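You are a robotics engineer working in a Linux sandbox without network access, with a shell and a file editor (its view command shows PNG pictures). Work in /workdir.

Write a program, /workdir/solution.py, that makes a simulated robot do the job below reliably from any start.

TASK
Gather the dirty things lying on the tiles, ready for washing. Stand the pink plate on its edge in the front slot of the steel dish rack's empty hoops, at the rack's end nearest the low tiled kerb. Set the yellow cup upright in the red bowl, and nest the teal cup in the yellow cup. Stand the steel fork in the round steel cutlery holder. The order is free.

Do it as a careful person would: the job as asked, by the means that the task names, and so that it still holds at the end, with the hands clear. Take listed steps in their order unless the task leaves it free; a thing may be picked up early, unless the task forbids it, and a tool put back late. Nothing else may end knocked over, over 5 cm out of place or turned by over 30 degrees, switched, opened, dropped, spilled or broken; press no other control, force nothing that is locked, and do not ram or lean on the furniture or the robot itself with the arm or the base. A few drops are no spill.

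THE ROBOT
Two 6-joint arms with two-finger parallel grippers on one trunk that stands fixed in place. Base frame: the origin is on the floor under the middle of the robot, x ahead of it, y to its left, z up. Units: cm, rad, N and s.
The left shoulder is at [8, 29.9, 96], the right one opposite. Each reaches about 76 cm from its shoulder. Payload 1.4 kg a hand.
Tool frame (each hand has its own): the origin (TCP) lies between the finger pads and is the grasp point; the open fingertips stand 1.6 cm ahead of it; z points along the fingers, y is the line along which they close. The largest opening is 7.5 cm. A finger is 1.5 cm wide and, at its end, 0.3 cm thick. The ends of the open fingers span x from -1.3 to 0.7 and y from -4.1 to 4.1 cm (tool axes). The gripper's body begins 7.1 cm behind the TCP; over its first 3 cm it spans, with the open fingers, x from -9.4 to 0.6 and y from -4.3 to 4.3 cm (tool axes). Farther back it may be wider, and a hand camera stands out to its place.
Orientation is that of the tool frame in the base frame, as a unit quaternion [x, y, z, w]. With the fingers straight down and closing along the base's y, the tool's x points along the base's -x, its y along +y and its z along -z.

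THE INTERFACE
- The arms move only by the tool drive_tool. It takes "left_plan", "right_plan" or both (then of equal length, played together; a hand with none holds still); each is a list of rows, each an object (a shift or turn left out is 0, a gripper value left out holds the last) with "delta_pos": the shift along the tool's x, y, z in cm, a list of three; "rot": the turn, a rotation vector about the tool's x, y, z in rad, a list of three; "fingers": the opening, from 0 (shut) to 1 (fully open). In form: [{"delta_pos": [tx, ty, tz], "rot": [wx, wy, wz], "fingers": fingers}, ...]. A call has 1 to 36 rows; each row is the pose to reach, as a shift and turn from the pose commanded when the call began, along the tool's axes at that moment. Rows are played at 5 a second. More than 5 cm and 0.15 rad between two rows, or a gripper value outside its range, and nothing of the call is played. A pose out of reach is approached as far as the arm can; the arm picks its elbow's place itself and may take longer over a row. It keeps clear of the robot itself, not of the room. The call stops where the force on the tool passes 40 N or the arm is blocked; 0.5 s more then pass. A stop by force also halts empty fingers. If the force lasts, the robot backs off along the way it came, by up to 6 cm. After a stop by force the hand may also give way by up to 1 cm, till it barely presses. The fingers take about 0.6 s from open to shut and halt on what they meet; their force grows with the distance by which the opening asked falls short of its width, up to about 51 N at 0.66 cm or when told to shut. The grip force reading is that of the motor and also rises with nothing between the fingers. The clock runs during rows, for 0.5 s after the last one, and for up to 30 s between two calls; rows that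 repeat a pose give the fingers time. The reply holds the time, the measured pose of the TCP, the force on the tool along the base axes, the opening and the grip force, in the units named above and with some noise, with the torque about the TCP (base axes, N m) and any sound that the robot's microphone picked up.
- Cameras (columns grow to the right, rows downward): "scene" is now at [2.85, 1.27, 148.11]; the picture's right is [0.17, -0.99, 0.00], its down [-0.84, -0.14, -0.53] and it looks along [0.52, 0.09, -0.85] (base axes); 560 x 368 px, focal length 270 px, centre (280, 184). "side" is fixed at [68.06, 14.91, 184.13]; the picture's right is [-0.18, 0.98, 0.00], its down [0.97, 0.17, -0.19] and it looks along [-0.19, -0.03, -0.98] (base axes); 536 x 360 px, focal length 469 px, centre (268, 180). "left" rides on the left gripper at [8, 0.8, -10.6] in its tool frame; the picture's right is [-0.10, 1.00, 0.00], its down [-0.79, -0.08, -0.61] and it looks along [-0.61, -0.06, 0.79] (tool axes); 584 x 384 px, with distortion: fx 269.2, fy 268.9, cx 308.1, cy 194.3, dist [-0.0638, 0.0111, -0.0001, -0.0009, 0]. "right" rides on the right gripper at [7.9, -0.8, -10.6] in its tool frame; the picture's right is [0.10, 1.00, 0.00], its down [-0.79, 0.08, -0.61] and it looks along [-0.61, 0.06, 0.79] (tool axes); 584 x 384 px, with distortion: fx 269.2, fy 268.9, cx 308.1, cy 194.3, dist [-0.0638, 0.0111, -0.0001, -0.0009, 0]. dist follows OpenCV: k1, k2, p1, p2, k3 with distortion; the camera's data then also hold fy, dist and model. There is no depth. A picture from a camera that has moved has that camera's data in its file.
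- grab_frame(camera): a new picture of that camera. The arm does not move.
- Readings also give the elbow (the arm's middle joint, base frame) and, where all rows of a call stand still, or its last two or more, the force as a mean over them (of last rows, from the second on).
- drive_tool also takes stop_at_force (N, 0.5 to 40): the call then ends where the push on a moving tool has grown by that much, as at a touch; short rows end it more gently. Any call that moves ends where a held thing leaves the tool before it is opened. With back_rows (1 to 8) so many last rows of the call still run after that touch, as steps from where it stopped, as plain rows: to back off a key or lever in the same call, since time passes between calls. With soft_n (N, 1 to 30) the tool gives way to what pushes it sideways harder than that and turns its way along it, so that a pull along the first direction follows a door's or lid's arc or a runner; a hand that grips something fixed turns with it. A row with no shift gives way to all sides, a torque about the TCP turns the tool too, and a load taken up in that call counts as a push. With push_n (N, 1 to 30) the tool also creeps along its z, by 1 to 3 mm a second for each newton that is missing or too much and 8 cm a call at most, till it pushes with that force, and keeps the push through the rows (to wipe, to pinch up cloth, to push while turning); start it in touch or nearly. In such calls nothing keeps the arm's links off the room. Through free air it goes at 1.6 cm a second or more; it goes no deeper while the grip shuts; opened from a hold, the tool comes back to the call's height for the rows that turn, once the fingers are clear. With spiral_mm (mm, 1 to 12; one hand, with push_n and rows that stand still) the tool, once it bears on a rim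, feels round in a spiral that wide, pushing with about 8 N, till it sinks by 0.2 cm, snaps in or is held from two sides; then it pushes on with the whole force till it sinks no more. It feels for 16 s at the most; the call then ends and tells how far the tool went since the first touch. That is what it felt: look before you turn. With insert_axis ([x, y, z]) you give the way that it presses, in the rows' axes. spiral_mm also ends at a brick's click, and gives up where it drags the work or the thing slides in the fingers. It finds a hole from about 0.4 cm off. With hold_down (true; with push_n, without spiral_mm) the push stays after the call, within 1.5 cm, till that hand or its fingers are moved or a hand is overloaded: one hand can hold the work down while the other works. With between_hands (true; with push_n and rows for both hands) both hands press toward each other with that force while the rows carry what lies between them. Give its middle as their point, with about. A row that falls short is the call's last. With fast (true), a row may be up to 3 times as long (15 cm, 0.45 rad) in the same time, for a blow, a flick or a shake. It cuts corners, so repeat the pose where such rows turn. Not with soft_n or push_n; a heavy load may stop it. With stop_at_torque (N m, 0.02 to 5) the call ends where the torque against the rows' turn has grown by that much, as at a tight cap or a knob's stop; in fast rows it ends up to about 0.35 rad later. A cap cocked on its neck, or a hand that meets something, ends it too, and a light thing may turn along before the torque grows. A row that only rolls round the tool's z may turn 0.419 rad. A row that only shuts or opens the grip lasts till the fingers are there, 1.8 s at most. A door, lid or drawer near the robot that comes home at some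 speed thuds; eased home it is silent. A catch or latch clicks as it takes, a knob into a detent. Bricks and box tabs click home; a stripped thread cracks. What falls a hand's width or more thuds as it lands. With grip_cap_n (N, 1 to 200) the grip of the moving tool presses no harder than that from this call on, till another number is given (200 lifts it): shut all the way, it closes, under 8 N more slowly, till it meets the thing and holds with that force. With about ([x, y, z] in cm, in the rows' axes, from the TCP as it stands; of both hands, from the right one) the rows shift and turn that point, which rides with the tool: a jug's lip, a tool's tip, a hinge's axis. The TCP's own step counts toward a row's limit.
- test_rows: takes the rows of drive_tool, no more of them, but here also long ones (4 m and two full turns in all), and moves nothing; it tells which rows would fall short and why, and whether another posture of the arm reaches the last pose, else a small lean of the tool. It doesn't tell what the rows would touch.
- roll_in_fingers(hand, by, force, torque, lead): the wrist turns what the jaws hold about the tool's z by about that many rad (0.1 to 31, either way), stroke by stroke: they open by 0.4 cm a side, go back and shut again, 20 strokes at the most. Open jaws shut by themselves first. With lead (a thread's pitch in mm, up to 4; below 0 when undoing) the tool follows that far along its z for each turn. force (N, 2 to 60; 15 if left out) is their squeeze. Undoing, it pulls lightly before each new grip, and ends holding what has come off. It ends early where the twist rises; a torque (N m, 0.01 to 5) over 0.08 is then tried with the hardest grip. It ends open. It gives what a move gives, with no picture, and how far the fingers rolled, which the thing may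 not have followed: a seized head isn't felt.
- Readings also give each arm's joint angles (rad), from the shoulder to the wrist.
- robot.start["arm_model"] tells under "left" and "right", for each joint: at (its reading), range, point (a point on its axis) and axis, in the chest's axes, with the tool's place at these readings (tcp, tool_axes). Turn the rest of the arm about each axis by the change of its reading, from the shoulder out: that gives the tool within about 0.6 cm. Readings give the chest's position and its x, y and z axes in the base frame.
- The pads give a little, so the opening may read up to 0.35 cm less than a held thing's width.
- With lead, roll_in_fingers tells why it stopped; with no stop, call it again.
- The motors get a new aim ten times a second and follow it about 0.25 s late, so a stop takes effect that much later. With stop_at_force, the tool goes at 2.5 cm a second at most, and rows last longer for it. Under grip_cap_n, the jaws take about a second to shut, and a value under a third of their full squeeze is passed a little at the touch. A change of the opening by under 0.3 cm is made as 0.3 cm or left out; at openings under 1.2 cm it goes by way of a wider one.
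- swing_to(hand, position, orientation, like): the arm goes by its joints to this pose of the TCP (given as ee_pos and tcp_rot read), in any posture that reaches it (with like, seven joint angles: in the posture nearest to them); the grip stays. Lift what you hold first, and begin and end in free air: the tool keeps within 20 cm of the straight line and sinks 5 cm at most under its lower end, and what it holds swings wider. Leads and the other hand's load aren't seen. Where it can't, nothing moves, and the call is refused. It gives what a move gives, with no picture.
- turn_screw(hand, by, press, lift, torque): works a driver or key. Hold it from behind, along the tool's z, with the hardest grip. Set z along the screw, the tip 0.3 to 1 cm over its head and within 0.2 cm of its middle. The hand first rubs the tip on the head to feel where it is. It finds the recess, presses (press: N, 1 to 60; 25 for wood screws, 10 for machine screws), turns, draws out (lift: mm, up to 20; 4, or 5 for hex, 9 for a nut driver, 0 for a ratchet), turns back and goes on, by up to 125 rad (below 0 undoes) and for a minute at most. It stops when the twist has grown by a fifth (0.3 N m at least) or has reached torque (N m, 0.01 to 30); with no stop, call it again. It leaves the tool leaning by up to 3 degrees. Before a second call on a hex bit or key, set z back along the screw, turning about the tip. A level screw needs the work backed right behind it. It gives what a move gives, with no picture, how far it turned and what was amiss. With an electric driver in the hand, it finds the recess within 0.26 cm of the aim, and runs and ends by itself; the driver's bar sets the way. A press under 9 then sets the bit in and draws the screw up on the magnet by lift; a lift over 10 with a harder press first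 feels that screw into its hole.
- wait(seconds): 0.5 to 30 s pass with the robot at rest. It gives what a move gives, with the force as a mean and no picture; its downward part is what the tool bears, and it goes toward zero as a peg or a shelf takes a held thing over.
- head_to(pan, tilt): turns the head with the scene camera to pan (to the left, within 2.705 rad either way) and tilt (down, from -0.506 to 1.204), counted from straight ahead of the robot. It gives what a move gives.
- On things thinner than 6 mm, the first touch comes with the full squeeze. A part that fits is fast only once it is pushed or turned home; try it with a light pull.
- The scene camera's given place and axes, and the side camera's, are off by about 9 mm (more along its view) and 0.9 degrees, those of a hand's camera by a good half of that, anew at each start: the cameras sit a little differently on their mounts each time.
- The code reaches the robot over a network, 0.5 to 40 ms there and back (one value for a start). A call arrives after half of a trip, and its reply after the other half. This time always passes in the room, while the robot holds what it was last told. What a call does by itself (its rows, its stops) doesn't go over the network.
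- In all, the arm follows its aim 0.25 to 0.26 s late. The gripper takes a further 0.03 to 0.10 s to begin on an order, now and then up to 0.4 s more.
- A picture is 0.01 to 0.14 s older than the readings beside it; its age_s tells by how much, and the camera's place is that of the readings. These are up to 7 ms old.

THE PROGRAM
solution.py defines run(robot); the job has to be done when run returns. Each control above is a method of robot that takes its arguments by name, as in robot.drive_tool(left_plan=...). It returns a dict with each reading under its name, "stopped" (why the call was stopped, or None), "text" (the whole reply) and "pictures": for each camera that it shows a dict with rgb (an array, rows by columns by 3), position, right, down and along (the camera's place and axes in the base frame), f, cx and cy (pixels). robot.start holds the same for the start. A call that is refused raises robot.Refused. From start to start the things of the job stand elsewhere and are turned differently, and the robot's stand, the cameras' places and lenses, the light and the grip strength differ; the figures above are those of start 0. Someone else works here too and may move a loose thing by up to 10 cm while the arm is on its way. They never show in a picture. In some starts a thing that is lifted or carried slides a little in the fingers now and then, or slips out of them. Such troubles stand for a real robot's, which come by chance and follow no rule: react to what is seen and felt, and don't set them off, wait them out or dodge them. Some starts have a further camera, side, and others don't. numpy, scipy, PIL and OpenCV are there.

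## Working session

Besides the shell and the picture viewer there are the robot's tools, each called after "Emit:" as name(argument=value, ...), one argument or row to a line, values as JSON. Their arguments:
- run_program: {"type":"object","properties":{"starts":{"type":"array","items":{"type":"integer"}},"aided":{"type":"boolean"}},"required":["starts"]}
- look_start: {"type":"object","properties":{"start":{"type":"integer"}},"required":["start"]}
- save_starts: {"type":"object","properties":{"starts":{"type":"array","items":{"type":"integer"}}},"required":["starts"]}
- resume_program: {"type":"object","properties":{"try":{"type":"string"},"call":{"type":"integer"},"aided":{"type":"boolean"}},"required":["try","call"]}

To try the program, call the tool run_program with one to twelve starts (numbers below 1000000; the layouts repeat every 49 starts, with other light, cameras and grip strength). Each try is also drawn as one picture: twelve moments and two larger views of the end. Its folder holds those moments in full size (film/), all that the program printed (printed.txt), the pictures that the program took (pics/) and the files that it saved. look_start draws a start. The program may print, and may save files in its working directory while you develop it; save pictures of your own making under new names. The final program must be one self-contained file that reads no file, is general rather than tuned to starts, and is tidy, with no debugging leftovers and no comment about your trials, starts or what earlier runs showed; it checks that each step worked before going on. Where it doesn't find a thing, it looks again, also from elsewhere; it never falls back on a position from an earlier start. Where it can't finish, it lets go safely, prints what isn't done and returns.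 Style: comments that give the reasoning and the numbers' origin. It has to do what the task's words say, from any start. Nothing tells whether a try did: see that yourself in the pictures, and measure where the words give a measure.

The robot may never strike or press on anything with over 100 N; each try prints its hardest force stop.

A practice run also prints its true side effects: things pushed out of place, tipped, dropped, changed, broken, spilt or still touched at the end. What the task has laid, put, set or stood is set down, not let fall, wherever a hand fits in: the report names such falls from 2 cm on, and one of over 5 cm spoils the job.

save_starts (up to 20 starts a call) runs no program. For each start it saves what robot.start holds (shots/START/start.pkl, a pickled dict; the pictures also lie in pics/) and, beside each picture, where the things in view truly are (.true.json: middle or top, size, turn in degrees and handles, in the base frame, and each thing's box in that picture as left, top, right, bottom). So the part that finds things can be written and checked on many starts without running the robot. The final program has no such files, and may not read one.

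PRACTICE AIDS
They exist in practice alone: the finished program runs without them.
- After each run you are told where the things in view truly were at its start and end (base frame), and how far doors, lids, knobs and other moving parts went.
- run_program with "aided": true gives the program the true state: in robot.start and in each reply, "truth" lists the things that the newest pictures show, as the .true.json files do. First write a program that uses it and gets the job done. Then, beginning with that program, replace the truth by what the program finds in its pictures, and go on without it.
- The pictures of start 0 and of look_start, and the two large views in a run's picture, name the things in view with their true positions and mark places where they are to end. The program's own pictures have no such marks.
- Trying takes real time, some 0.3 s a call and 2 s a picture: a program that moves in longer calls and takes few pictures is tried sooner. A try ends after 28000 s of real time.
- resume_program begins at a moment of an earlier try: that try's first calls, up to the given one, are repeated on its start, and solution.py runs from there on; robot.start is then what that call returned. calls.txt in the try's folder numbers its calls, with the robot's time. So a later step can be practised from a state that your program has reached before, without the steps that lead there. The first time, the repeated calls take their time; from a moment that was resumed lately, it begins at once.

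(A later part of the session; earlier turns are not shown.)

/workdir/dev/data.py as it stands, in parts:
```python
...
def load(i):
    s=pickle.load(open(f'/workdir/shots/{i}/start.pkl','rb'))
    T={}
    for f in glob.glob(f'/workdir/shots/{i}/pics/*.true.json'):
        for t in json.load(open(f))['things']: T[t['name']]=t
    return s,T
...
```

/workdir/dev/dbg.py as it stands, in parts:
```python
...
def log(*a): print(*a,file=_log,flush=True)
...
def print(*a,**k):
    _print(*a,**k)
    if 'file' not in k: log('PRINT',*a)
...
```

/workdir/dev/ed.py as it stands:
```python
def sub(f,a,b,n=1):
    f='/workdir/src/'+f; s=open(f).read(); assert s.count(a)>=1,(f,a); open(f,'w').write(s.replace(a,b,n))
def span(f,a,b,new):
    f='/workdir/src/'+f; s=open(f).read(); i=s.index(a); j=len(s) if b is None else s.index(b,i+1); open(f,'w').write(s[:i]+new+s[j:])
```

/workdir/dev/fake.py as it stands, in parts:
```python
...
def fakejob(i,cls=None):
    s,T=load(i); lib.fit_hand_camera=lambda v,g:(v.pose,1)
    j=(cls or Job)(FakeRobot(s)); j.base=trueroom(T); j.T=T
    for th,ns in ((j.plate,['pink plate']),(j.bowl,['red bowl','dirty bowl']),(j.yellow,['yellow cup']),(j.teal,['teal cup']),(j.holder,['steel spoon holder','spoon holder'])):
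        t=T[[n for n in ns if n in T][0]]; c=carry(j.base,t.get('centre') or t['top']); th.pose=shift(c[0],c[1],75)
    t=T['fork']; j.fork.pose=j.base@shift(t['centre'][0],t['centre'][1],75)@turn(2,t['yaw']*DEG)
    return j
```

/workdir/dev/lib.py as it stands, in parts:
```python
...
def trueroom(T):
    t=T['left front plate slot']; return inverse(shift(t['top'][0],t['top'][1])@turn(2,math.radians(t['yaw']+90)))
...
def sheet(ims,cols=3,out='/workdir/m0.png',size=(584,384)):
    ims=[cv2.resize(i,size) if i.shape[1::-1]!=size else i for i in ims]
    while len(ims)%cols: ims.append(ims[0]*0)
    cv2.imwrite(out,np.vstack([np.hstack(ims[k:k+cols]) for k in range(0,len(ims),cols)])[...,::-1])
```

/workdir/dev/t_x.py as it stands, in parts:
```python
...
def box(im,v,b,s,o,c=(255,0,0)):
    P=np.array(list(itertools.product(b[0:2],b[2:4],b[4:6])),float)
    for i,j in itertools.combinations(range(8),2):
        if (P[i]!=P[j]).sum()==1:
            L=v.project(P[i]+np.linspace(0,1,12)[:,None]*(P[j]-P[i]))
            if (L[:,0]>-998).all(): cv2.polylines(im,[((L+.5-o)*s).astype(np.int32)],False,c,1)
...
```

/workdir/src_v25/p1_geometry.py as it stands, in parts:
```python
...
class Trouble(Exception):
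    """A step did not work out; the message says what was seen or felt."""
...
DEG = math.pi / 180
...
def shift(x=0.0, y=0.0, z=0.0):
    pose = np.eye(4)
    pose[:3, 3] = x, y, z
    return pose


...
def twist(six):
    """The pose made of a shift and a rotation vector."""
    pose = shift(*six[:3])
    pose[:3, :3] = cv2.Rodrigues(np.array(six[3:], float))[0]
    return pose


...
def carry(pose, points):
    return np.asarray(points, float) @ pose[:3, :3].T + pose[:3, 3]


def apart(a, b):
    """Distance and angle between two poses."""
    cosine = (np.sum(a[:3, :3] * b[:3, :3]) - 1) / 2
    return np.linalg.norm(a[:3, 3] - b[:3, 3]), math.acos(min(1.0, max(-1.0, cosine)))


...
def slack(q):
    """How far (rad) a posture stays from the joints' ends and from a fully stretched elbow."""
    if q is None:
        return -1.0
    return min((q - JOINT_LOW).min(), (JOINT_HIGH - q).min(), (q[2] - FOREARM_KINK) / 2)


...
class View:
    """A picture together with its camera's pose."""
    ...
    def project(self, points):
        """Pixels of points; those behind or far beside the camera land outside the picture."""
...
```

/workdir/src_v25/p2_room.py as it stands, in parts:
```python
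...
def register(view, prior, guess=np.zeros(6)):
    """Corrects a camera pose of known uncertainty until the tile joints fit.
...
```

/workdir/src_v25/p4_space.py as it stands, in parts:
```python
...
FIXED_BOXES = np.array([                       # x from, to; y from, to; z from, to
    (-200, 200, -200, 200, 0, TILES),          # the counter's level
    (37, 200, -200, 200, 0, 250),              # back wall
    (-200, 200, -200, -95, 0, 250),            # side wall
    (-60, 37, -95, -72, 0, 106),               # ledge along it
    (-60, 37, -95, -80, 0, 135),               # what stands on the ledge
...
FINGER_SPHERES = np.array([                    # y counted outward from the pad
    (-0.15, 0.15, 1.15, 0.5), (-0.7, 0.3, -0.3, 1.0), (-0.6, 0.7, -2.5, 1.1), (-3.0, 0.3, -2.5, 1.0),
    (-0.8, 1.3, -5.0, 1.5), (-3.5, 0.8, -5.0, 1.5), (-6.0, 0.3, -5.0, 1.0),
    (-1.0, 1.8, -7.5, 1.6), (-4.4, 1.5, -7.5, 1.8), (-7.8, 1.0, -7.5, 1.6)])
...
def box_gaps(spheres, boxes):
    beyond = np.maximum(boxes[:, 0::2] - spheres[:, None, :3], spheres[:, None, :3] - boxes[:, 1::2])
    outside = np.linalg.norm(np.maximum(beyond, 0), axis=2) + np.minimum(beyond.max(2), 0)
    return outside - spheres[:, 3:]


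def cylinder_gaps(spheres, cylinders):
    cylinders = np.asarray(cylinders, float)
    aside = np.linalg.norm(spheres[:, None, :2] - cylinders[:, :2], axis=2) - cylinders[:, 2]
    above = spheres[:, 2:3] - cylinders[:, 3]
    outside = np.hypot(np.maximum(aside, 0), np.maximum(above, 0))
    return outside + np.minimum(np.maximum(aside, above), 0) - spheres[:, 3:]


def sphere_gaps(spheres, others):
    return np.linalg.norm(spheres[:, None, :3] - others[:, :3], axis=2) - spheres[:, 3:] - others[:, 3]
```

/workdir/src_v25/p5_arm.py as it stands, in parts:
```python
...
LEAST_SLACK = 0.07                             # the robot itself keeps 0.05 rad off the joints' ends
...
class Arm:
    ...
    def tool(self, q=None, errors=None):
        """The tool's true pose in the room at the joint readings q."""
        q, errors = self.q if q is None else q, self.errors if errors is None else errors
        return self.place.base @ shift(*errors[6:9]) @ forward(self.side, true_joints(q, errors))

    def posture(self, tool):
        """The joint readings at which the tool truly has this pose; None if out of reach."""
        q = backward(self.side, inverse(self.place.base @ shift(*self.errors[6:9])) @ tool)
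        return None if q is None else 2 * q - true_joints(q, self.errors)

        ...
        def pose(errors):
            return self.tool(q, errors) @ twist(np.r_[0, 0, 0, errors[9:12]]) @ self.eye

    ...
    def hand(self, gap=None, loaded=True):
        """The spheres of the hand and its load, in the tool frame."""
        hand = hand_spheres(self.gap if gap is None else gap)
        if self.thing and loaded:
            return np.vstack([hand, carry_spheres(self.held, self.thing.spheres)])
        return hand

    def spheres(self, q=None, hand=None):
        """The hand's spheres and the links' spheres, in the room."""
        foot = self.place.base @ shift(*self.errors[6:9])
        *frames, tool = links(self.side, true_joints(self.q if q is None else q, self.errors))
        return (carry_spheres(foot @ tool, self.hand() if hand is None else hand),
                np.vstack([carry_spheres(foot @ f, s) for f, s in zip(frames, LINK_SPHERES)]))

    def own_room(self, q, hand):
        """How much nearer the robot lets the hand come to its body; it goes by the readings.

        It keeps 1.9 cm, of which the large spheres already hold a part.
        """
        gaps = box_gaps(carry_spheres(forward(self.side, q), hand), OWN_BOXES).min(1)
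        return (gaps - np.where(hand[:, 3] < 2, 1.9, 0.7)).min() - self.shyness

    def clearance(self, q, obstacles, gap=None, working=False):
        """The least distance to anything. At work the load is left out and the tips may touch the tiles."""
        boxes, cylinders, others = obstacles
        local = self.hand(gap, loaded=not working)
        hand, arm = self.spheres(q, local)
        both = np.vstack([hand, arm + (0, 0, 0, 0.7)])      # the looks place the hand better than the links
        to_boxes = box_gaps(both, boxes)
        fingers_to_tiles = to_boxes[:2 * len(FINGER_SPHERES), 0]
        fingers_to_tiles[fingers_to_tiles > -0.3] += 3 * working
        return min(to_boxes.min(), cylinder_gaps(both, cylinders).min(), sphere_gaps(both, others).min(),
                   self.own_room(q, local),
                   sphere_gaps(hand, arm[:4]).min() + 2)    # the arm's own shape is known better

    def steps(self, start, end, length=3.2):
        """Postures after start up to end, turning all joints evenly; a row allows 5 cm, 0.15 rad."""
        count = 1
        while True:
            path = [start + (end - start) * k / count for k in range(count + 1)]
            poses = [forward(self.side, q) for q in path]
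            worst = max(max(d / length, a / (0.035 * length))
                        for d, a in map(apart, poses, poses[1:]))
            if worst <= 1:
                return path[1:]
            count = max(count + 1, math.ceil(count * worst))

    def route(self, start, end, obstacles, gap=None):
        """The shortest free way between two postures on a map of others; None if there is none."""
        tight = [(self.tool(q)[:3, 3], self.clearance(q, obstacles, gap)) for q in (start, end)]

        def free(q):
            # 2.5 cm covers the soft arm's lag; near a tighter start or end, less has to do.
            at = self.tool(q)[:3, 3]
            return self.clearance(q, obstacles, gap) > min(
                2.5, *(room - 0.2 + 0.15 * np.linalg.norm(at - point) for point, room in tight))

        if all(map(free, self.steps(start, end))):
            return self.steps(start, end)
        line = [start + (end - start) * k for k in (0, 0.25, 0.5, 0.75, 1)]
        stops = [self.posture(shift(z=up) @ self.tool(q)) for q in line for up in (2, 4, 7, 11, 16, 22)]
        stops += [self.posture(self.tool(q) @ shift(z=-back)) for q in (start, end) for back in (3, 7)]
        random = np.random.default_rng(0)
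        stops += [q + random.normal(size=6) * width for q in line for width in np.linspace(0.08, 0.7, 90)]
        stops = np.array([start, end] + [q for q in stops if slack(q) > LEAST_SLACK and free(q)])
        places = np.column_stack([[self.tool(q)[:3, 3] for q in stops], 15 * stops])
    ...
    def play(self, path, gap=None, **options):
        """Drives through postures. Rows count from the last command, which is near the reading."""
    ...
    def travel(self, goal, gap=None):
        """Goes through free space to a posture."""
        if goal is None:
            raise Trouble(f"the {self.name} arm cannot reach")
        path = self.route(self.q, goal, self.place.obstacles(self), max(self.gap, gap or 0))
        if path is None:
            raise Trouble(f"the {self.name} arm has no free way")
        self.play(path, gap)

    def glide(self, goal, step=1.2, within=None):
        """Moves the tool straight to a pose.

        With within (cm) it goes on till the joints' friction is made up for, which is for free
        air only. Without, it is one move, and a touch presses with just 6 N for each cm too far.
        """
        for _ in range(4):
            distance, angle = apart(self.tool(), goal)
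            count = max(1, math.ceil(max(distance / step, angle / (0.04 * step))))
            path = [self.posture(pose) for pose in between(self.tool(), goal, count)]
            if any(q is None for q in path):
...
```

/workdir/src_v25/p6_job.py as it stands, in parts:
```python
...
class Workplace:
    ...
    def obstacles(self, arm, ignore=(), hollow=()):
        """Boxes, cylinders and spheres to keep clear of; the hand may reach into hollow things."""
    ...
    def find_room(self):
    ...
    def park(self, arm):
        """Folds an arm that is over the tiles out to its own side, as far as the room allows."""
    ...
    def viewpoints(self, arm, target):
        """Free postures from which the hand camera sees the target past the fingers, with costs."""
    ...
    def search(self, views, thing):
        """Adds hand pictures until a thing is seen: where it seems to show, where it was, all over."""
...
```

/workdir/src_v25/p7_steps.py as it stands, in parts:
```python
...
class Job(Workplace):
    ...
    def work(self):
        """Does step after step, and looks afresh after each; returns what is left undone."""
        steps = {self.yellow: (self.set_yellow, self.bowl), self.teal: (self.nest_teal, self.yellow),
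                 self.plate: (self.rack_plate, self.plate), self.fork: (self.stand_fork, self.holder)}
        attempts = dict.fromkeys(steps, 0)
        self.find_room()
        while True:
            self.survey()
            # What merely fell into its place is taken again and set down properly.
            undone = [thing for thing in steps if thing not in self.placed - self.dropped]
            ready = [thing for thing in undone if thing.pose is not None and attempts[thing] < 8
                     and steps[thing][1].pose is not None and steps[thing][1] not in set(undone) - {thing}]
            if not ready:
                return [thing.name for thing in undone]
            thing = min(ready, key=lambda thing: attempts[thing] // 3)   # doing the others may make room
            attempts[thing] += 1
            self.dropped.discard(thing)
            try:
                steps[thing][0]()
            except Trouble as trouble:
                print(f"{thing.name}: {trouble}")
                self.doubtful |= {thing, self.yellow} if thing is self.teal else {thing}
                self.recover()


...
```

```bash
cd /workdir/dev && cat lib.py && cat > t_st.py <<'E'
from fake import *
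import sys
for i in range(40):
    j=fakejob(i); j.searching=False
    out=[]
    for arm in j.arms:
        boxes,cyl,oth=j.obstacles(arm); hand,l=arm.spheres(); both=np.vstack([hand,l+(0,0,0,.7)])
        b=box_gaps(both,boxes).min(0); c=cylinder_gaps(both,cyl).min(0)
        j.searching=True; s=arm.clearance(arm.q,j.obstacles(arm)); j.searching=False
        out.append(f"{arm.name} {arm.tool()[:3,3].round(0)} box{b.argmin()} {b.min():.1f} cyl{c.argmin()} {c.min():.1f} sph {sphere_gaps(both,oth).min():.1f} own {arm.own_room(arm.q,arm.hand()):.1f} srch {s:.1f}")
    print(i,' | '.join(out))
E
OMP_NUM_THREADS=1 timeout 300 python3 t_st.py
```

```text
import sys,pickle,glob,json,time,os
sys.path.insert(0,'/workdir/dev')
for f in sorted(glob.glob('/workdir/src/p[0-9]*.py')): exec(compile(open(f).read(),f,'exec'))
np.set_printoptions(precision=2,suppress=True,linewidth=170)
def load(i):
    s=pickle.load(open(f'/workdir/shots/{i}/start.pkl','rb'))
    T={}
    for f in glob.glob(f'/workdir/shots/{i}/pics/*.true.json'):
        for t in json.load(open(f))['things']: T[t['name']]=t
    return s,T
def trueroom(T):
    t=T['left front plate slot']; return inverse(shift(t['top'][0],t['top'][1])@turn(2,math.radians(t['yaw']+90)))
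_C=None
def regview(i,cam='scene'):
    global _C
    if _C is None: _C=pickle.load(open('/workdir/dev/cams.pkl','rb'))
    s,T=load(i); c=_C[(i,cam)]; G=shift(*c.t); G[:3,:3]=c.R
    return View(s['pictures'][cam]).at(G)
def views(run):
    out=[]; f=open(glob.glob(f'/workdir/runs/{run}*/views.pkl')[0],'rb')
    while True:
        try: L=pickle.load(f)
        except EOFError: return out
        for n,d,T,g,*more in (L if isinstance(L,list) else [L]):
            v=View.__new__(View); v.__dict__=d; v.toolpose=T; v.gap=g; v.cam=n; v.more=more
            v.grey=np.log(cv2.cvtColor(v.rgb,cv2.COLOR_RGB2GRAY).astype(np.float32)+12); v.hsv=cv2.split(cv2.cvtColor(v.rgb.astype(np.float32),cv2.COLOR_RGB2HSV)); out.append(v)
def mk():
    return dict(plate=Round("pink plate", PLATE_RINGS, (-55, -10), 0.24),bowl=Round("red bowl", BOWL_RINGS, (-10, 22), 0.45),yellow=Round("yellow cup", CUP_RINGS, (26, 65), 0.42),teal=Round("teal cup", CUP_RINGS, (160, 205), 0.28))
def overlay(v,items,text=''):
    im=v.rgb.copy()
    for th,P in items:
        if th.hues:
            cs,_=cv2.findContours(th.coloured(v),cv2.RETR_LIST,cv2.CHAIN_APPROX_NONE); cv2.drawContours(im,cs,-1,(0,0,255),1)
        if P is not None:
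            cs,_=cv2.findContours(convex_mask(v,carry(P,th.points)),cv2.RETR_LIST,cv2.CHAIN_APPROX_NONE); cv2.drawContours(im,cs,-1,(0,255,0),1)
    cv2.putText(im,text,(5,15),0,.5,(255,255,0),1); return im
def sheet(ims,cols=3,out='/workdir/m0.png',size=(584,384)):
    ims=[cv2.resize(i,size) if i.shape[1::-1]!=size else i for i in ims]
    while len(ims)%cols: ims.append(ims[0]*0)
    cv2.imwrite(out,np.vstack([np.hstack(ims[k:k+cols]) for k in range(0,len(ims),cols)])[...,::-1])
0 left [-45.  17. 104.] box6 25.0 cyl1 20.4 sph 37.4 own 18.2 srch 5.6 | right [-76. -34.  88.] box0 11.6 cyl0 25.0 sph 21.2 own 18.1 srch 11.1
1 left [-34.  21.  88.] box6 7.3 cyl4 8.9 sph 30.7 own 18.1 srch -0.3 | right [-38. -39.  88.] box15 9.3 cyl5 2.1 sph 14.3 own 18.2 srch -0.2
2 left [-54.  55. 103.] box0 26.8 cyl1 36.4 sph 46.5 own 20.7 srch 6.6 | right [-57. -13. 104.] box0 26.8 cyl1 24.7 sph 24.5 own 17.2 srch 6.6
3 left [-51.  34. 103.] box0 26.7 cyl1 24.4 sph 42.9 own 16.1 srch 11.2 | right [-50. -45.  89.] box16 5.5 cyl0 3.2 sph 12.2 own 12.3 srch -0.1
4 left [-47.  37. 103.] box0 26.8 cyl1 32.3 sph 41.9 own 20.3 srch 6.2 | right [-50. -19. 103.] box0 26.8 cyl2 19.8 sph 24.6 own 19.6 srch 6.4
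5 left [-51.  12. 104.] box0 26.8 cyl1 20.4 sph 37.7 own 17.5 srch 6.6 | right [-91. -44.  88.] box0 11.7 cyl0 33.3 sph 32.2 own 18.1 srch 11.7
6 left [-41.  20.  88.] box6 11.5 cyl1 7.3 sph 29.7 own 18.1 srch -0.3 | right [-54. -23. 104.] box16 22.8 cyl2 22.0 sph 24.6 own 6.9 srch 6.9
7 left [-48.  25. 103.] box0 26.8 cyl1 21.9 sph 34.3 own 20.3 srch 6.2 | right [-50. -23. 103.] box16 26.1 cyl5 20.4 sph 24.6 own 13.2 srch 8.1
8 left [-42.  15.  89.] box0 12.0 cyl4 8.7 sph 29.8 own 18.2 srch -0.0 | right [-35. -44.  88.] box15 4.3 cyl0 -0.4 sph 18.0 own 18.2 srch -0.4
9 left [-56.  33. 103.] box0 26.7 cyl1 24.8 sph 40.9 own 16.0 srch 11.3 | right [-49. -47.  88.] box16 3.3 cyl0 1.2 sph 20.1 own 18.1 srch -0.4
10 left [-38.  41. 103.] box6 24.3 cyl1 24.1 sph 40.4 own 15.8 srch 13.4 | right [-81. -33.  88.] box0 11.7 cyl0 29.0 sph 28.7 own 18.1 srch 11.7
11 left [-58.  29. 103.] box0 26.7 cyl1 23.3 sph 47.2 own 15.7 srch 12.3 | right [-43. -52.  88.] box16 -1.3 cyl0 -1.2 sph 23.0 own 18.1 srch -1.3
12 left [-44.  16. 104.] box6 24.5 cyl1 20.7 sph 35.9 own 18.7 srch 6.6 | right [-81. -38.  88.] box0 11.7 cyl0 27.3 sph 24.6 own 18.1 srch 11.7
13 left [-33.  43. 103.] box6 23.0 cyl1 30.8 sph 49.4 own 16.5 srch 10.8 | right [-68. -28.  88.] box0 11.6 cyl2 21.5 sph 18.2 own 18.1 srch 5.6
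14 left [-49.   6. 103.] box0 26.8 cyl1 20.3 sph 32.3 own 19.9 srch 6.6 | right [-40. -49.  88.] box15 0.6 cyl0 -1.3 sph 17.1 own 18.1 srch -1.3
15 left [-36.  20.  88.] box6 7.9 cyl1 7.5 sph 30.6 own 18.1 srch -0.2 | right [-39. -39.  88.] box15 9.0 cyl0 3.8 sph 18.2 own 18.0 srch -0.4
16 left [-52.   5. 104.] box0 26.8 cyl1 20.3 sph 26.7 own 17.7 srch 6.7 | right [-54. -70.  89.] box5 -6.0 cyl0 2.0 sph 38.8 own 11.8 srch -6.0
17 left [-43.  16. 104.] box6 24.1 cyl1 20.5 sph 35.4 own 19.7 srch 6.5 | right [-75. -31.  88.] box0 11.7 cyl0 25.3 sph 19.1 own 18.1 srch 10.0
18 left [-30.  37. 103.] box6 21.7 cyl1 27.2 sph 46.2 own 15.3 srch 13.5 | right [-82. -30.  88.] box0 11.7 cyl0 31.1 sph 27.3 own 18.1 srch 11.7
19 left [-39.  16.  89.] box6 10.7 cyl4 8.9 sph 28.4 own 18.2 srch -0.1 | right [-39. -44.  89.] box15 4.6 cyl0 -0.2 sph 10.6 own 18.2 srch -0.2
20 left [-40.  16.  88.] box6 11.6 cyl4 10.3 sph 28.9 own 18.1 srch -0.3 | right [-60. -24. 104.] box0 26.8 cyl1 22.2 sph 26.2 own 6.8 srch 6.8
21 left [-53.   4. 104.] box0 26.8 cyl1 20.4 sph 33.8 own 19.3 srch 6.3 | right [-44. -53.  89.] box16 -1.2 cyl0 -1.2 sph 18.4 own 18.2 srch -1.2
22 left [-54.  31. 103.] box0 26.7 cyl1 24.3 sph 38.7 own 15.6 srch 11.8 | right [-43. -50.  89.] box16 1.1 cyl0 -1.0 sph 19.5 own 18.2 srch -1.0
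23 left [-54.  32. 103.] box0 26.8 cyl1 22.3 sph 37.0 own 16.0 srch 11.7 | right [-42. -49.  88.] box16 1.8 cyl0 -1.1 sph 23.1 own 18.2 srch -1.1
24 left [-41.  20.  88.] box6 11.3 cyl1 5.7 sph 32.3 own 18.1 srch -0.3 | right [-41. -41.  88.] box15 8.7 cyl0 3.2 sph 13.5 own 18.1 srch -0.3
25 left [-59.  31. 103.] box0 26.7 cyl1 26.2 sph 39.8 own 15.6 srch 12.5 | right [-58. -51.  89.] box16 1.3 cyl0 5.3 sph 18.8 own 12.3 srch -0.1
26 left [-41.  20.  88.] box6 11.3 cyl1 7.2 sph 32.3 own 18.1 srch -0.2 | right [-43. -41.  88.] box15 9.1 cyl0 3.6 sph 10.5 own 18.1 srch -0.3
27 left [-46.  28. 103.] box6 26.2 cyl1 20.9 sph 30.6 own 20.1 srch 6.1 | right [-58. -15. 104.] box0 26.8 cyl1 26.2 sph 25.5 own 7.0 srch 7.0
28 left [-62.  28. 103.] box0 26.7 cyl1 25.2 sph 41.5 own 15.8 srch 11.6 | right [-40. -50.  87.] box15 0.4 cyl0 -2.3 sph 15.5 own 17.4 srch -2.3
29 left [-31.  40. 103.] box6 22.2 cyl1 24.8 sph 49.4 own 16.1 srch 11.7 | right [-72. -30.  88.] box0 11.6 cyl2 22.9 sph 17.8 own 18.1 srch 8.5
30 left [-51.  32. 103.] box0 26.7 cyl1 25.3 sph 48.9 own 16.4 srch 11.0 | right [-53. -47.  89.] box16 3.8 cyl0 3.7 sph 13.9 own 12.4 srch -0.1
31 left [-48.  47. 103.] box0 26.8 cyl1 33.2 sph 44.2 own 20.3 srch 6.3 | right [-54. -11. 104.] box0 26.8 cyl1 22.1 sph 24.3 own 18.1 srch 5.6
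32 left [-59.  30. 103.] box0 26.7 cyl1 24.4 sph 42.4 own 16.5 srch 10.6 | right [-46. -47.  89.] box16 4.4 cyl0 0.1 sph 12.1 own 12.3 srch -0.1
33 left [-59.  30. 104.] box0 26.8 cyl1 24.0 sph 36.7 own 15.8 srch 12.1 | right [-56. -51.  89.] box16 0.6 cyl0 4.6 sph 28.3 own 12.3 srch -0.1
34 left [-88.  41. 103.] box0 26.8 cyl1 40.9 sph 46.4 own 20.4 srch 6.3 | right [-50.  -7. 104.] box0 26.8 cyl2 22.2 sph 27.3 own 18.1 srch 5.6
35 left [-52.  33. 104.] box0 26.8 cyl1 24.5 sph 41.3 own 16.3 srch 10.8 | right [-48. -45.  89.] box16 5.6 cyl0 2.2 sph 15.0 own 12.3 srch -0.1
36 left [-44.  23. 103.] box6 25.2 cyl1 20.5 sph 30.7 own 20.7 srch 6.6 | right [-51. -22. 104.] box16 23.8 cyl2 21.3 sph 25.9 own 7.2 srch 7.2
37 left [-33.  41. 103.] box6 22.5 cyl1 29.4 sph 49.7 own 16.2 srch 11.2 | right [-71. -30.  88.] box0 11.7 cyl2 22.5 sph 15.6 own 18.1 srch 7.4
38 left [-51.  33. 103.] box0 26.7 cyl1 24.5 sph 48.5 own 16.2 srch 11.1 | right [-52. -46.  89.] box16 5.2 cyl0 4.2 sph 11.1 own 12.4 srch -0.1
39 left [-49.  25. 103.] box0 26.8 cyl1 20.4 sph 28.9 own 20.4 srch 6.3 | right [-51. -18. 104.] box16 23.7 cyl2 20.7 sph 24.5 own 6.7 srch 6.7
```

View /workdir/m0.png

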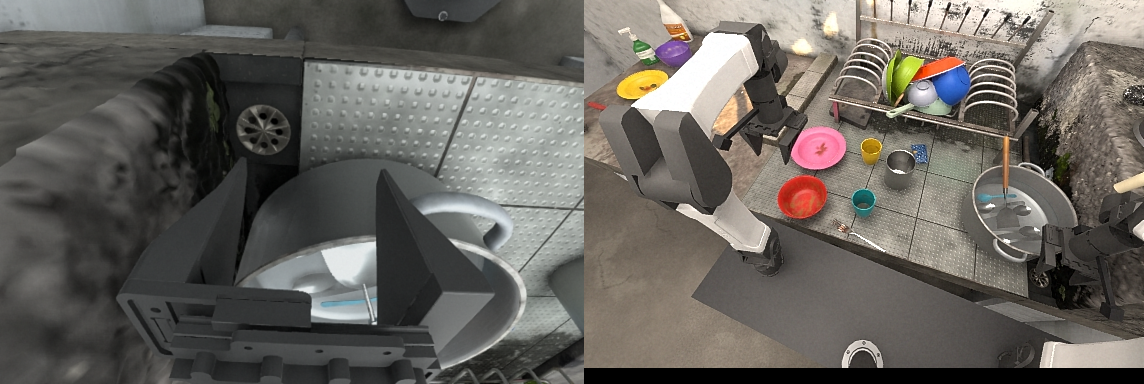

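```bash
cd /workdir/dev && cat ed.py && python3 - <<'E'
import re,glob,numpy as np
rows=[]
for f in glob.glob('/workdir/runs/0[12][0-9]_*/log.txt'):
    prev=''
    for l in open(f):
        m=re.search(r'(left|right) (\d+) rows at .*? err \[(.*?)\] ([\d.]+) deg',l)
        if l.startswith('>'): prev=l.strip()
        if m:
            e=np.linalg.norm([float(x) for x in m.group(3).split()]); rows.append((e,float(m.group(4)),int(m.group(2)),f.split('/')[3],prev))
rows.sort(reverse=True); print(len(rows))
for r in rows[:45]: print('%.1f %.1f'%r[:2],*r[2:])
E
```

```text
def sub(f,a,b,n=1):
    f='/workdir/src/'+f; s=open(f).read(); assert s.count(a)>=1,(f,a); open(f,'w').write(s.replace(a,b,n))
def span(f,a,b,new):
    f='/workdir/src/'+f; s=open(f).read(); i=s.index(a); j=len(s) if b is None else s.index(b,i+1); open(f,'w').write(s[:i]+new+s[j:])
6460
31.6 91.1 26 010_start1 >lift right fork
28.8 138.6 27 011_start8 >lift left fork
24.1 37.9 14 012_start7 >lift right yellow cup
18.9 88.9 21 018_start4 >lift left yellow cup
18.5 62.6 21 019_start61 >lift left fork
12.5 66.7 18 016_start20 >lift right fork
10.6 14.5 7 015_start31 >lift right fork
9.0 36.5 22 010_start1 >lift right fork
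8.9 21.3 23 026_start16 >move_fork
7.9 43.7 12 016_start14 >lift right fork
7.9 13.9 6 026_start16 >reach_for right fork
7.9 30.8 10 016_start20 >lift left fork
6.1 20.7 8 026_start16 >move_fork
5.3 6.8 7 015_start31 >lift right fork
4.9 0.5 7 022_start88 >refit  fork
4.7 0.5 6 022_start88 >refit  fork
4.6 8.8 5 017_start34 >lift right fork
4.5 6.4 5 012_start34 >lift right fork
4.5 30.3 9 015_start31 >lift right fork
4.4 7.3 5 012_start34 >back_out right
4.4 10.5 4 017_start34 >refit  fork
4.4 30.5 9 015_start31 >lift right fork
4.4 28.4 9 015_start31 >lift right fork
4.3 28.6 9 015_start31 >lift right fork
4.2 28.1 9 015_start31 >lift right fork
4.2 27.3 9 015_start31 >lift right fork
4.2 16.4 13 026_start16 >survey
4.1 25.8 9 015_start31 >lift right fork
4.1 25.8 9 015_start31 >lift right fork
4.1 2.4 5 020_start88 >recover
4.1 25.0 9 015_start31 >lift right fork
4.1 10.3 4 017_start34 >refit  fork
3.9 20.0 9 015_start31 >lift right fork
3.9 6.9 11 026_start16 >move_fork
3.8 2.8 5 021_start7 >lift left fork
3.5 6.2 6 025_start88 >lift right yellow cup
3.5 5.1 4 026_start16 >move_fork
3.4 8.0 5 019_start83 >back_out right
3.4 5.9 5 017_start36 >lift right pink plate
3.3 1.5 5 020_start88 >look_in_hand left
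3.3 2.3 5 014_start80 >back_out right
3.3 4.9 5 014_start34 >lift right fork
3.3 2.5 5 015_start14 >lift left fork
3.2 3.1 5 015_start14 >lift left fork
3.2 3.2 5 019_start115 >lift left fork
```

```bash
cd /workdir && diff -r src src_v25 && echo same && cat dev/t_plan.py && cat dev/t_park.py
```

```text
same
from fake import *
import lib
def look(self):
    _,slope,prior=self.camera(self.q); self.doubt=self.doubt-self.doubt@slope.T@np.linalg.solve(prior+PICTURE_NOISE,slope@self.doubt); self.place.looks+=1
Job.check_fork=lambda s:(s.look_at(s.holder.pose[:2,3]),s.placed.add(s.fork)); Arm.look=look; Job.refit=lambda s,v,t:None; Job.look_in_hand=lambda s,a:None; Job.overview=lambda s:None; Job.see=lambda s,v,t:None; Job.close=lambda s,a,g:(a.fingers(g.widths[0]),True)[1]
_e=easiest; OUT=[]
def e(o,t):
    o=list(o); r=_e(o,t); fn=sys._getframe(1).f_code.co_name
    if isinstance(r[0],Arm): OUT.append(f'{t.name[:4] if fn=="set_cup" else fn} {r[0].name[0]} {min(x[0] for x in o):.1f}'+(f' l{r[2]/DEG:.0f} s{r[3]/DEG:.0f}' if fn=='rack_plate' else '')+(f' x{carry(r[1].hold,(0,0,1.5))[0]:.0f} f{np.sign(r[1].hold[0,0]):+.0f} t{math.asin(r[1].hold[0,2])/DEG:.0f} s{math.asin(r[1].hold[1,0])/DEG:.0f}' if t.name=='fork' and fn!='slide' else ''))
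    return r
lib.easiest=e
def go(i,seed=0):
    j=fakejob(i); OUT.clear(); j.looks=0; t0=time.time()
    if seed:
        rng=np.random.default_rng(seed*100+i); th=j.things[rng.integers(6)]
        for _ in range(200):
            a=rng.uniform(0,6.3); P=shift(*rng.uniform(5,10)*np.array([math.cos(a),math.sin(a)]))@th.pose; pts=carry(P,th.points)
            if -56<P[0,3] and pts[:,0].max()<-13 and pts[:,1].max()<23 and np.linalg.norm(pts[:,:2]-(-36,-63),axis=1).min()>16 and all(np.linalg.norm(pts[:,:2]-o.pose[:2,3],axis=1).min()>getattr(o,'radius',1)+1 and np.linalg.norm(P[:2,3]-o.pose[:2,3])>6 for o in j.things if o is not th): OUT.append(f'[{th.name} {P[:2,3].round()}]'); th.pose=P; break
    if os.environ.get('FORK'):
        j.yellow.pose=j.goal(j.yellow); j.teal.pose=j.goal(j.teal); j.plate.pose=j.goal(j.plate)
    for st,th in ((j.set_yellow,j.yellow),(j.nest_teal,j.teal),(j.rack_plate,j.plate),(j.stand_fork,j.fork))[3*bool(os.environ.get('FORK')):]:
      for rep in range(4):
        try:
            j.searching=True
            for a in j.arms: j.park(a)
            j.searching=False; j.fork_may_stand=False
            st()
            if th in j.placed or th is not j.fork and j.in_place(th,th.pose): j.placed.add(th); break
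        except Trouble as t:
            import traceback
            OUT.append(f'!!{th.name}: {str(t)[:40]} @'+'/'.join(f'{f.name}:{f.lineno}' for f in traceback.extract_tb(t.__traceback__)[1:-1]))
            try: j.recover()
            except Trouble as t: OUT.append(f'!!!{t}')
            break
    try:
        j.searching=True
        for a in j.arms: j.park(a)
    except Trouble as t: OUT.append(f'!!!{t}')
    return f'{i} '+' | '.join(OUT)+f' rows {j.robot.rows} looks {j.looks} {time.time()-t0:.0f}s'
if __name__=='__main__':
    from multiprocessing import Pool
    seed=int(sys.argv[1]); L=[int(a) for a in sys.argv[2:]] or range(40)
    with Pool(2) as p:
        for r in p.starmap(go,[(i,seed) for i in L]): print(r)
from lib import *
from fake import *
for i in range(40):
    j=fakejob(i); out=[]
    for a in j.arms:
        c0=a.clearance(a.q,j.obstacles(a)); n=j.robot.rows
        try: j.park(a); out.append((round(c0,1),round(a.q[0]/DEG),round(a.q[1],1),j.robot.rows-n))
        except Trouble as e: out.append((round(c0,1),str(e)))
    t=time.time()
    print(i,j.base[:2,3],round(math.atan2(j.base[1,0],j.base[0,0])/DEG),str(out).replace('np.float64',''),[len(j.viewpoints(a,np.array([-36,-14,75.]))) for a in j.arms],round(time.time()-t,2))
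```

```bash
cd /workdir/dev && python3 - <<'E'
from ed import *
span('p5_arm.py','    def clearance(self','    def steps(self','''    def gaps(self, q, obstacles, gap=None, working=False):
        """The distance to each obstacle. At work the load is left out and the tips may touch the tiles."""
        boxes, cylinders, others = obstacles
        local = self.hand(gap, loaded=not working)
        hand, arm = self.spheres(q, local)
        both = np.vstack([hand, arm + (0, 0, 0, 0.7)])      # the looks place the hand better than the links
        to_boxes = box_gaps(both, boxes)
        fingers_to_tiles = to_boxes[:2 * len(FINGER_SPHERES), 0]
        fingers_to_tiles[fingers_to_tiles > -0.3] += 3 * working
        to_itself = sphere_gaps(hand, arm[:4]).min() + 2    # the arm's own shape is known better
        return np.hstack([to_boxes.min(0), cylinder_gaps(both, cylinders).min(0),
                          sphere_gaps(both, others).min(), self.own_room(q, local), to_itself])

    def clearance(self, q, obstacles, gap=None, working=False):
        return self.gaps(q, obstacles, gap, working).min()

''')
span('p5_arm.py','        tight = [(self.tool(q)','        if all(map(free, self.steps(start, end)))','''        ends = [(self.tool(q)[:3, 3], self.gaps(q, obstacles, gap)) for q in (start, end)]
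        ends = [(point, np.minimum(gaps, max(gaps.min(), 0.7))) for point, gaps in ends]

        def free(q):
            # 2.5 cm covers the soft arm's lag. Near a tighter start or end less has to do, but an
            # obstacle's generous outline that is already entered there must be left steeply.
            at = self.tool(q)[:3, 3]
            needed = [room - 0.2 + np.where(room < 0, 0.4, 0.15) * math.dist(at, point) for point, room in ends]
            return np.all(self.gaps(q, obstacles, gap) > np.minimum(2.5, np.minimum(*needed)))

''')
sub('p5_arm.py','''        self.play(path, gap)

    def glide''','''        self.play(path, gap)
        if apart(self.tool(), self.tool(goal))[0] > 4.5:             # sag and friction make up to 3 cm
            raise Trouble(f"the {self.name} arm has caught on something")

    def rise(self):
        """The open fingers may begin astride the rim of the pot; straight up is the sure way off it."""
        obstacles, goal = self.place.obstacles(self), shift(z=6) @ self.tool()
        gaps, q = self.gaps(self.q, obstacles), self.posture(goal)
        if gaps.min() < 4 and slack(q) > LEAST_SLACK and np.all(self.gaps(q, obstacles) > np.minimum(gaps, 2.5)):
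            self.glide(goal)

    def glide''')
sub('p7_steps.py','''        self.find_room()
        while True:''','''        self.find_room()
        for arm in self.arms:
            arm.rise()
        while True:''')
E
cat > t_st.py <<'E'
from fake import *
import sys
for i in [int(a) for a in sys.argv[1:]] or range(40):
    j=fakejob(i)
    out=[]
    for arm in j.arms:
        z=arm.tool()[2,3]; arm.rise(); out.append(f"{arm.name} rose {arm.tool()[2,3]-z:.0f} clear {arm.clearance(arm.q,j.obstacles(arm)):.1f}")
    print(i,' | '.join(out))
    if sys.argv[1:]:
        j.park(j.arms[0]); j.searching=False
        arm=j.arms[1]; ob=j.obstacles(arm)
        print(arm.gaps(arm.q,ob).round(1))
        t=time.time()
        for c,q in j.viewpoints(arm,np.array([-36,-12,75.]))[:2]:
            p=arm.route(arm.q,q,ob); print('route',time.time()-t)
            for q in p or []:
                g=arm.gaps(q,ob); print('  ',arm.tool(q)[:3,3],arm.tool(q)[:3,2],[(int(k),round(float(g[k]),1)) for k in np.argsort(g)[:4]])
E
OMP_NUM_THREADS=1 timeout 300 python3 t_st.py; OMP_NUM_THREADS=1 timeout 300 python3 t_st.py 16
```

```text
0 left rose 0 clear 5.6 | right rose 0 clear 11.1
1 left rose 6 clear 5.7 | right rose 6 clear 5.8
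2 left rose 0 clear 6.6 | right rose 0 clear 6.6
3 left rose 0 clear 11.2 | right rose 6 clear 5.9
4 left rose 0 clear 6.2 | right rose 0 clear 6.4
5 left rose 0 clear 6.6 | right rose 0 clear 11.7
6 left rose 6 clear 5.7 | right rose 0 clear 6.9
7 left rose 0 clear 6.2 | right rose 0 clear 8.1
8 left rose 6 clear 6.0 | right rose 6 clear 4.9
9 left rose 0 clear 11.3 | right rose 6 clear 5.3
10 left rose 0 clear 13.4 | right rose 0 clear 11.7
11 left rose 0 clear 12.3 | right rose 6 clear 3.8
12 left rose 0 clear 6.6 | right rose 0 clear 11.7
13 left rose 0 clear 10.8 | right rose 0 clear 5.6
14 left rose 0 clear 6.6 | right rose 6 clear 2.9
15 left rose 6 clear 5.8 | right rose 6 clear 5.6
16 left rose 0 clear 6.7 | right rose 0 clear -6.0
17 left rose 0 clear 6.5 | right rose 0 clear 10.0
18 left rose 0 clear 13.5 | right rose 0 clear 11.7
19 left rose 6 clear 5.9 | right rose 6 clear 4.9
20 left rose 6 clear 5.7 | right rose 0 clear 6.8
21 left rose 0 clear 6.3 | right rose 6 clear 3.8
22 left rose 0 clear 11.8 | right rose 6 clear 4.5
23 left rose 0 clear 11.7 | right rose 6 clear 4.5
24 left rose 6 clear 5.7 | right rose 6 clear 5.7
25 left rose 0 clear 12.5 | right rose 6 clear 4.9
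26 left rose 6 clear 5.8 | right rose 6 clear 5.7
27 left rose 0 clear 6.1 | right rose 0 clear 7.0
28 left rose 0 clear 11.6 | right rose 6 clear 1.9
29 left rose 0 clear 11.7 | right rose 0 clear 8.5
30 left rose 0 clear 11.0 | right rose 6 clear 5.9
31 left rose 0 clear 6.3 | right rose 0 clear 5.6
32 left rose 0 clear 10.6 | right rose 6 clear 5.0
33 left rose 0 clear 12.1 | right rose 6 clear 4.4
34 left rose 0 clear 6.3 | right rose 0 clear 5.6
35 left rose 0 clear 10.8 | right rose 6 clear 5.9
36 left rose 0 clear 6.6 | right rose 0 clear 7.2
37 left rose 0 clear 11.2 | right rose 0 clear 7.4
38 left rose 0 clear 11.1 | right rose 6 clear 5.9
39 left rose 0 clear 6.3 | right rose 0 clear 6.7
16 left rose 0 clear 6.7 | right rose 0 clear -6.0
[11.9 76.8 18.  -5.   3.  -6.  90.3 33.4 68.5 42.3 73.  71.6 69.3 35.  68.2 13.3 -1.5  2.  58.8 44.  52.8 65.1 37.7 38.8 11.8  9.5]
route 3.993049383163452
route 8.679222583770752
```

```bash
cd /workdir/dev && cat t_x.py && cat t_v.py && ls cams.pkl ../dev/*.pkl
```

```text
from lib import *
V=views('019_start88')
def tri(obs):
    A=np.zeros((3,3)); b=np.zeros(3)
    for v,p in obs:
        d=unit(v.rays([p])[0]); M=np.eye(3)-np.outer(d,d); A+=M; b+=M@v.pose[:3,3]
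    x=np.linalg.solve(A,b); return x,[np.linalg.norm(v.project(x)-p).round(1) for v,p in obs]
def box(im,v,b,s,o,c=(255,0,0)):
    P=np.array(list(itertools.product(b[0:2],b[2:4],b[4:6])),float)
    for i,j in itertools.combinations(range(8),2):
        if (P[i]!=P[j]).sum()==1:
            L=v.project(P[i]+np.linspace(0,1,12)[:,None]*(P[j]-P[i]))
            if (L[:,0]>-998).all(): cv2.polylines(im,[((L+.5-o)*s).astype(np.int32)],False,c,1)
if __name__=='__main__':
    ims=[]
    for k in (0,2,4,5,10,11):
        v=V[k]; c=v.project(np.array([-13,-18,93.])); s=4 if v.cam=='scene' else 2; o=np.round(c-250/s)
        im=cv2.warpAffine(v.rgb,np.array([[s,0,(0.5-o[0])*s-.5],[0,s,(0.5-o[1])*s-.5]]),(500,500),flags=cv2.INTER_CUBIC)
        box(im,v,(-16,-6,-21,-15,90,98),s,o); cv2.putText(im,f'{k} o={o} s={s}',(5,15),0,.5,(255,255,0),1); ims.append(im)
    sheet(ims,3,size=(500,500))
from lib import *
def allthings():
    T=mk(); T['holder']=Round("cutlery holder",HOLDER_RINGS); T['fork']=Thing('fork',FORK_POINTS); T['fork'].hues=None
    return {t.name:t for t in T.values()}
def show(run,ks,cols=3,marks=True):
    V=views(run); TH=allthings(); ims=[]
    for k in ks:
        v=V[k]; im=v.rgb.copy()
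        if marks:
            P=dict(v.more[0])
            for n,h,T in v.more[1]:
                if n: P[n]=T@h
            for n,p in P.items():
                if p is not None:
                    cs,_=cv2.findContours(convex_mask(v,carry(p,TH[n].points)),cv2.RETR_LIST,cv2.CHAIN_APPROX_NONE); cv2.drawContours(im,cs,-1,(0,255,0),1)
        cv2.putText(im,f'{k} {v.cam}',(5,15),0,.5,(255,255,0),1); ims.append(im)
    sheet(ims,cols)
if __name__=='__main__': show(sys.argv[1],[int(a) for a in sys.argv[2:]],3 if len(sys.argv)>6 else 2)
../dev/fk.pkl
../dev/fkfit.pkl
../dev/flex.pkl
../dev/fres.pkl
../dev/herr.pkl
../dev/hold.pklls: cannot access 'cams.pkl': No such file or directory
```

```bash
cd /workdir/dev && cat > t_z.py <<'E'
from t_x import *
def rv(i,cam):
    s,T=load(i)
    if cam not in s['pictures']: return None
    v=View(s['pictures'][cam]); v=v.at(trueroom(T)@v.pose)
    x,_,n=register(v,np.diag([1.2]*3+[(1 if cam in('scene','side') else 3)*DEG]*3)**2); v=v.at(v.pose@twist(x)); v.n=n; v.tag=f'{i} {cam}'; return v
def crop(v,c,s,boxes=(),cyl=True,n=500):
    o=np.round(v.project(np.array(c,float))-n/2/s)
    im=cv2.warpAffine(v.rgb,np.array([[s,0,(0.5-o[0])*s-.5],[0,s,(0.5-o[1])*s-.5]]),(n,n),flags=cv2.INTER_CUBIC)
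    im=(255*(im/255)**.7).astype(np.uint8)
    for k,b in enumerate(boxes): box(im,v,b,s,o,[(255,0,0),(0,255,0),(0,0,255),(255,0,255),(0,255,255)][k%5])
    cv2.putText(im,f'{v.tag} n{v.n} o={o} s={s}',(5,15),0,.5,(255,255,0),1); return im
if __name__=='__main__':
    for i in range(40):
        s,T=load(i); B=trueroom(T); o=[]
        for cam in s['pictures']:
            v=View(s['pictures'][cam]); v=v.at(B@v.pose); p=v.project(np.array([-45.,-72,116]))
            if 10<p[0]<v.rgb.shape[1]-10 and 10<p[1]<v.rgb.shape[0]-10: o.append((cam,v.pose[:3,3].round().tolist()))
        if o: print(i,o,[ (carry(B,t['centre']).round(1),t.get('size')) for n,t in T.items() if 'tap' in n])
E
OMP_NUM_THREADS=1 timeout 300 python3 t_z.py
```

```text
2 [('scene', [-81.0, 20.0, 149.0])] []
5 [('scene', [-90.0, 6.0, 150.0])] []
7 [('scene', [-75.0, -8.0, 148.0])] []
12 [('scene', [-84.0, 11.0, 149.0])] []
16 [('side', [-0.0, -20.0, 183.0])] [(array([-45.4, -73.7, 120.2]), None)]
18 [('scene', [-78.0, 20.0, 149.0])] []
20 [('scene', [-80.0, -12.0, 148.0])] []
21 [('scene', [-80.0, -22.0, 148.0])] [(array([-45.4, -73.8, 120.2]), None)]
24 [('scene', [-79.0, -12.0, 147.0])] []
25 [('scene', [-82.0, -18.0, 148.0])] [(array([-45.4, -73.7, 120.2]), None)]
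27 [('scene', [-77.0, -1.0, 148.0])] []
29 [('scene', [-79.0, 16.0, 149.0])] []
30 [('scene', [-78.0, -15.0, 147.0])] [(array([-45.4, -73.7, 120.2]), None)]
34 [('side', [-7.0, -10.0, 231.0])] []
37 [('scene', [-79.0, 16.0, 149.0])] []
```

```bash
cd /workdir/dev && OMP_NUM_THREADS=1 timeout 300 python3 - <<'E'
from t_z import *
B=FIXED_BOXES[[3,5,16,15]]
ims=[crop(rv(i,c),(-42,-68,102),s,B) for i,c,s in ((16,'side',2),(21,'scene',1.6),(25,'scene',1.6),(30,'scene',1.6),(34,'side',2.5),(16,'scene',1.6))]
sheet(ims,3,size=(500,500))
E
```

```text
(no output)
```

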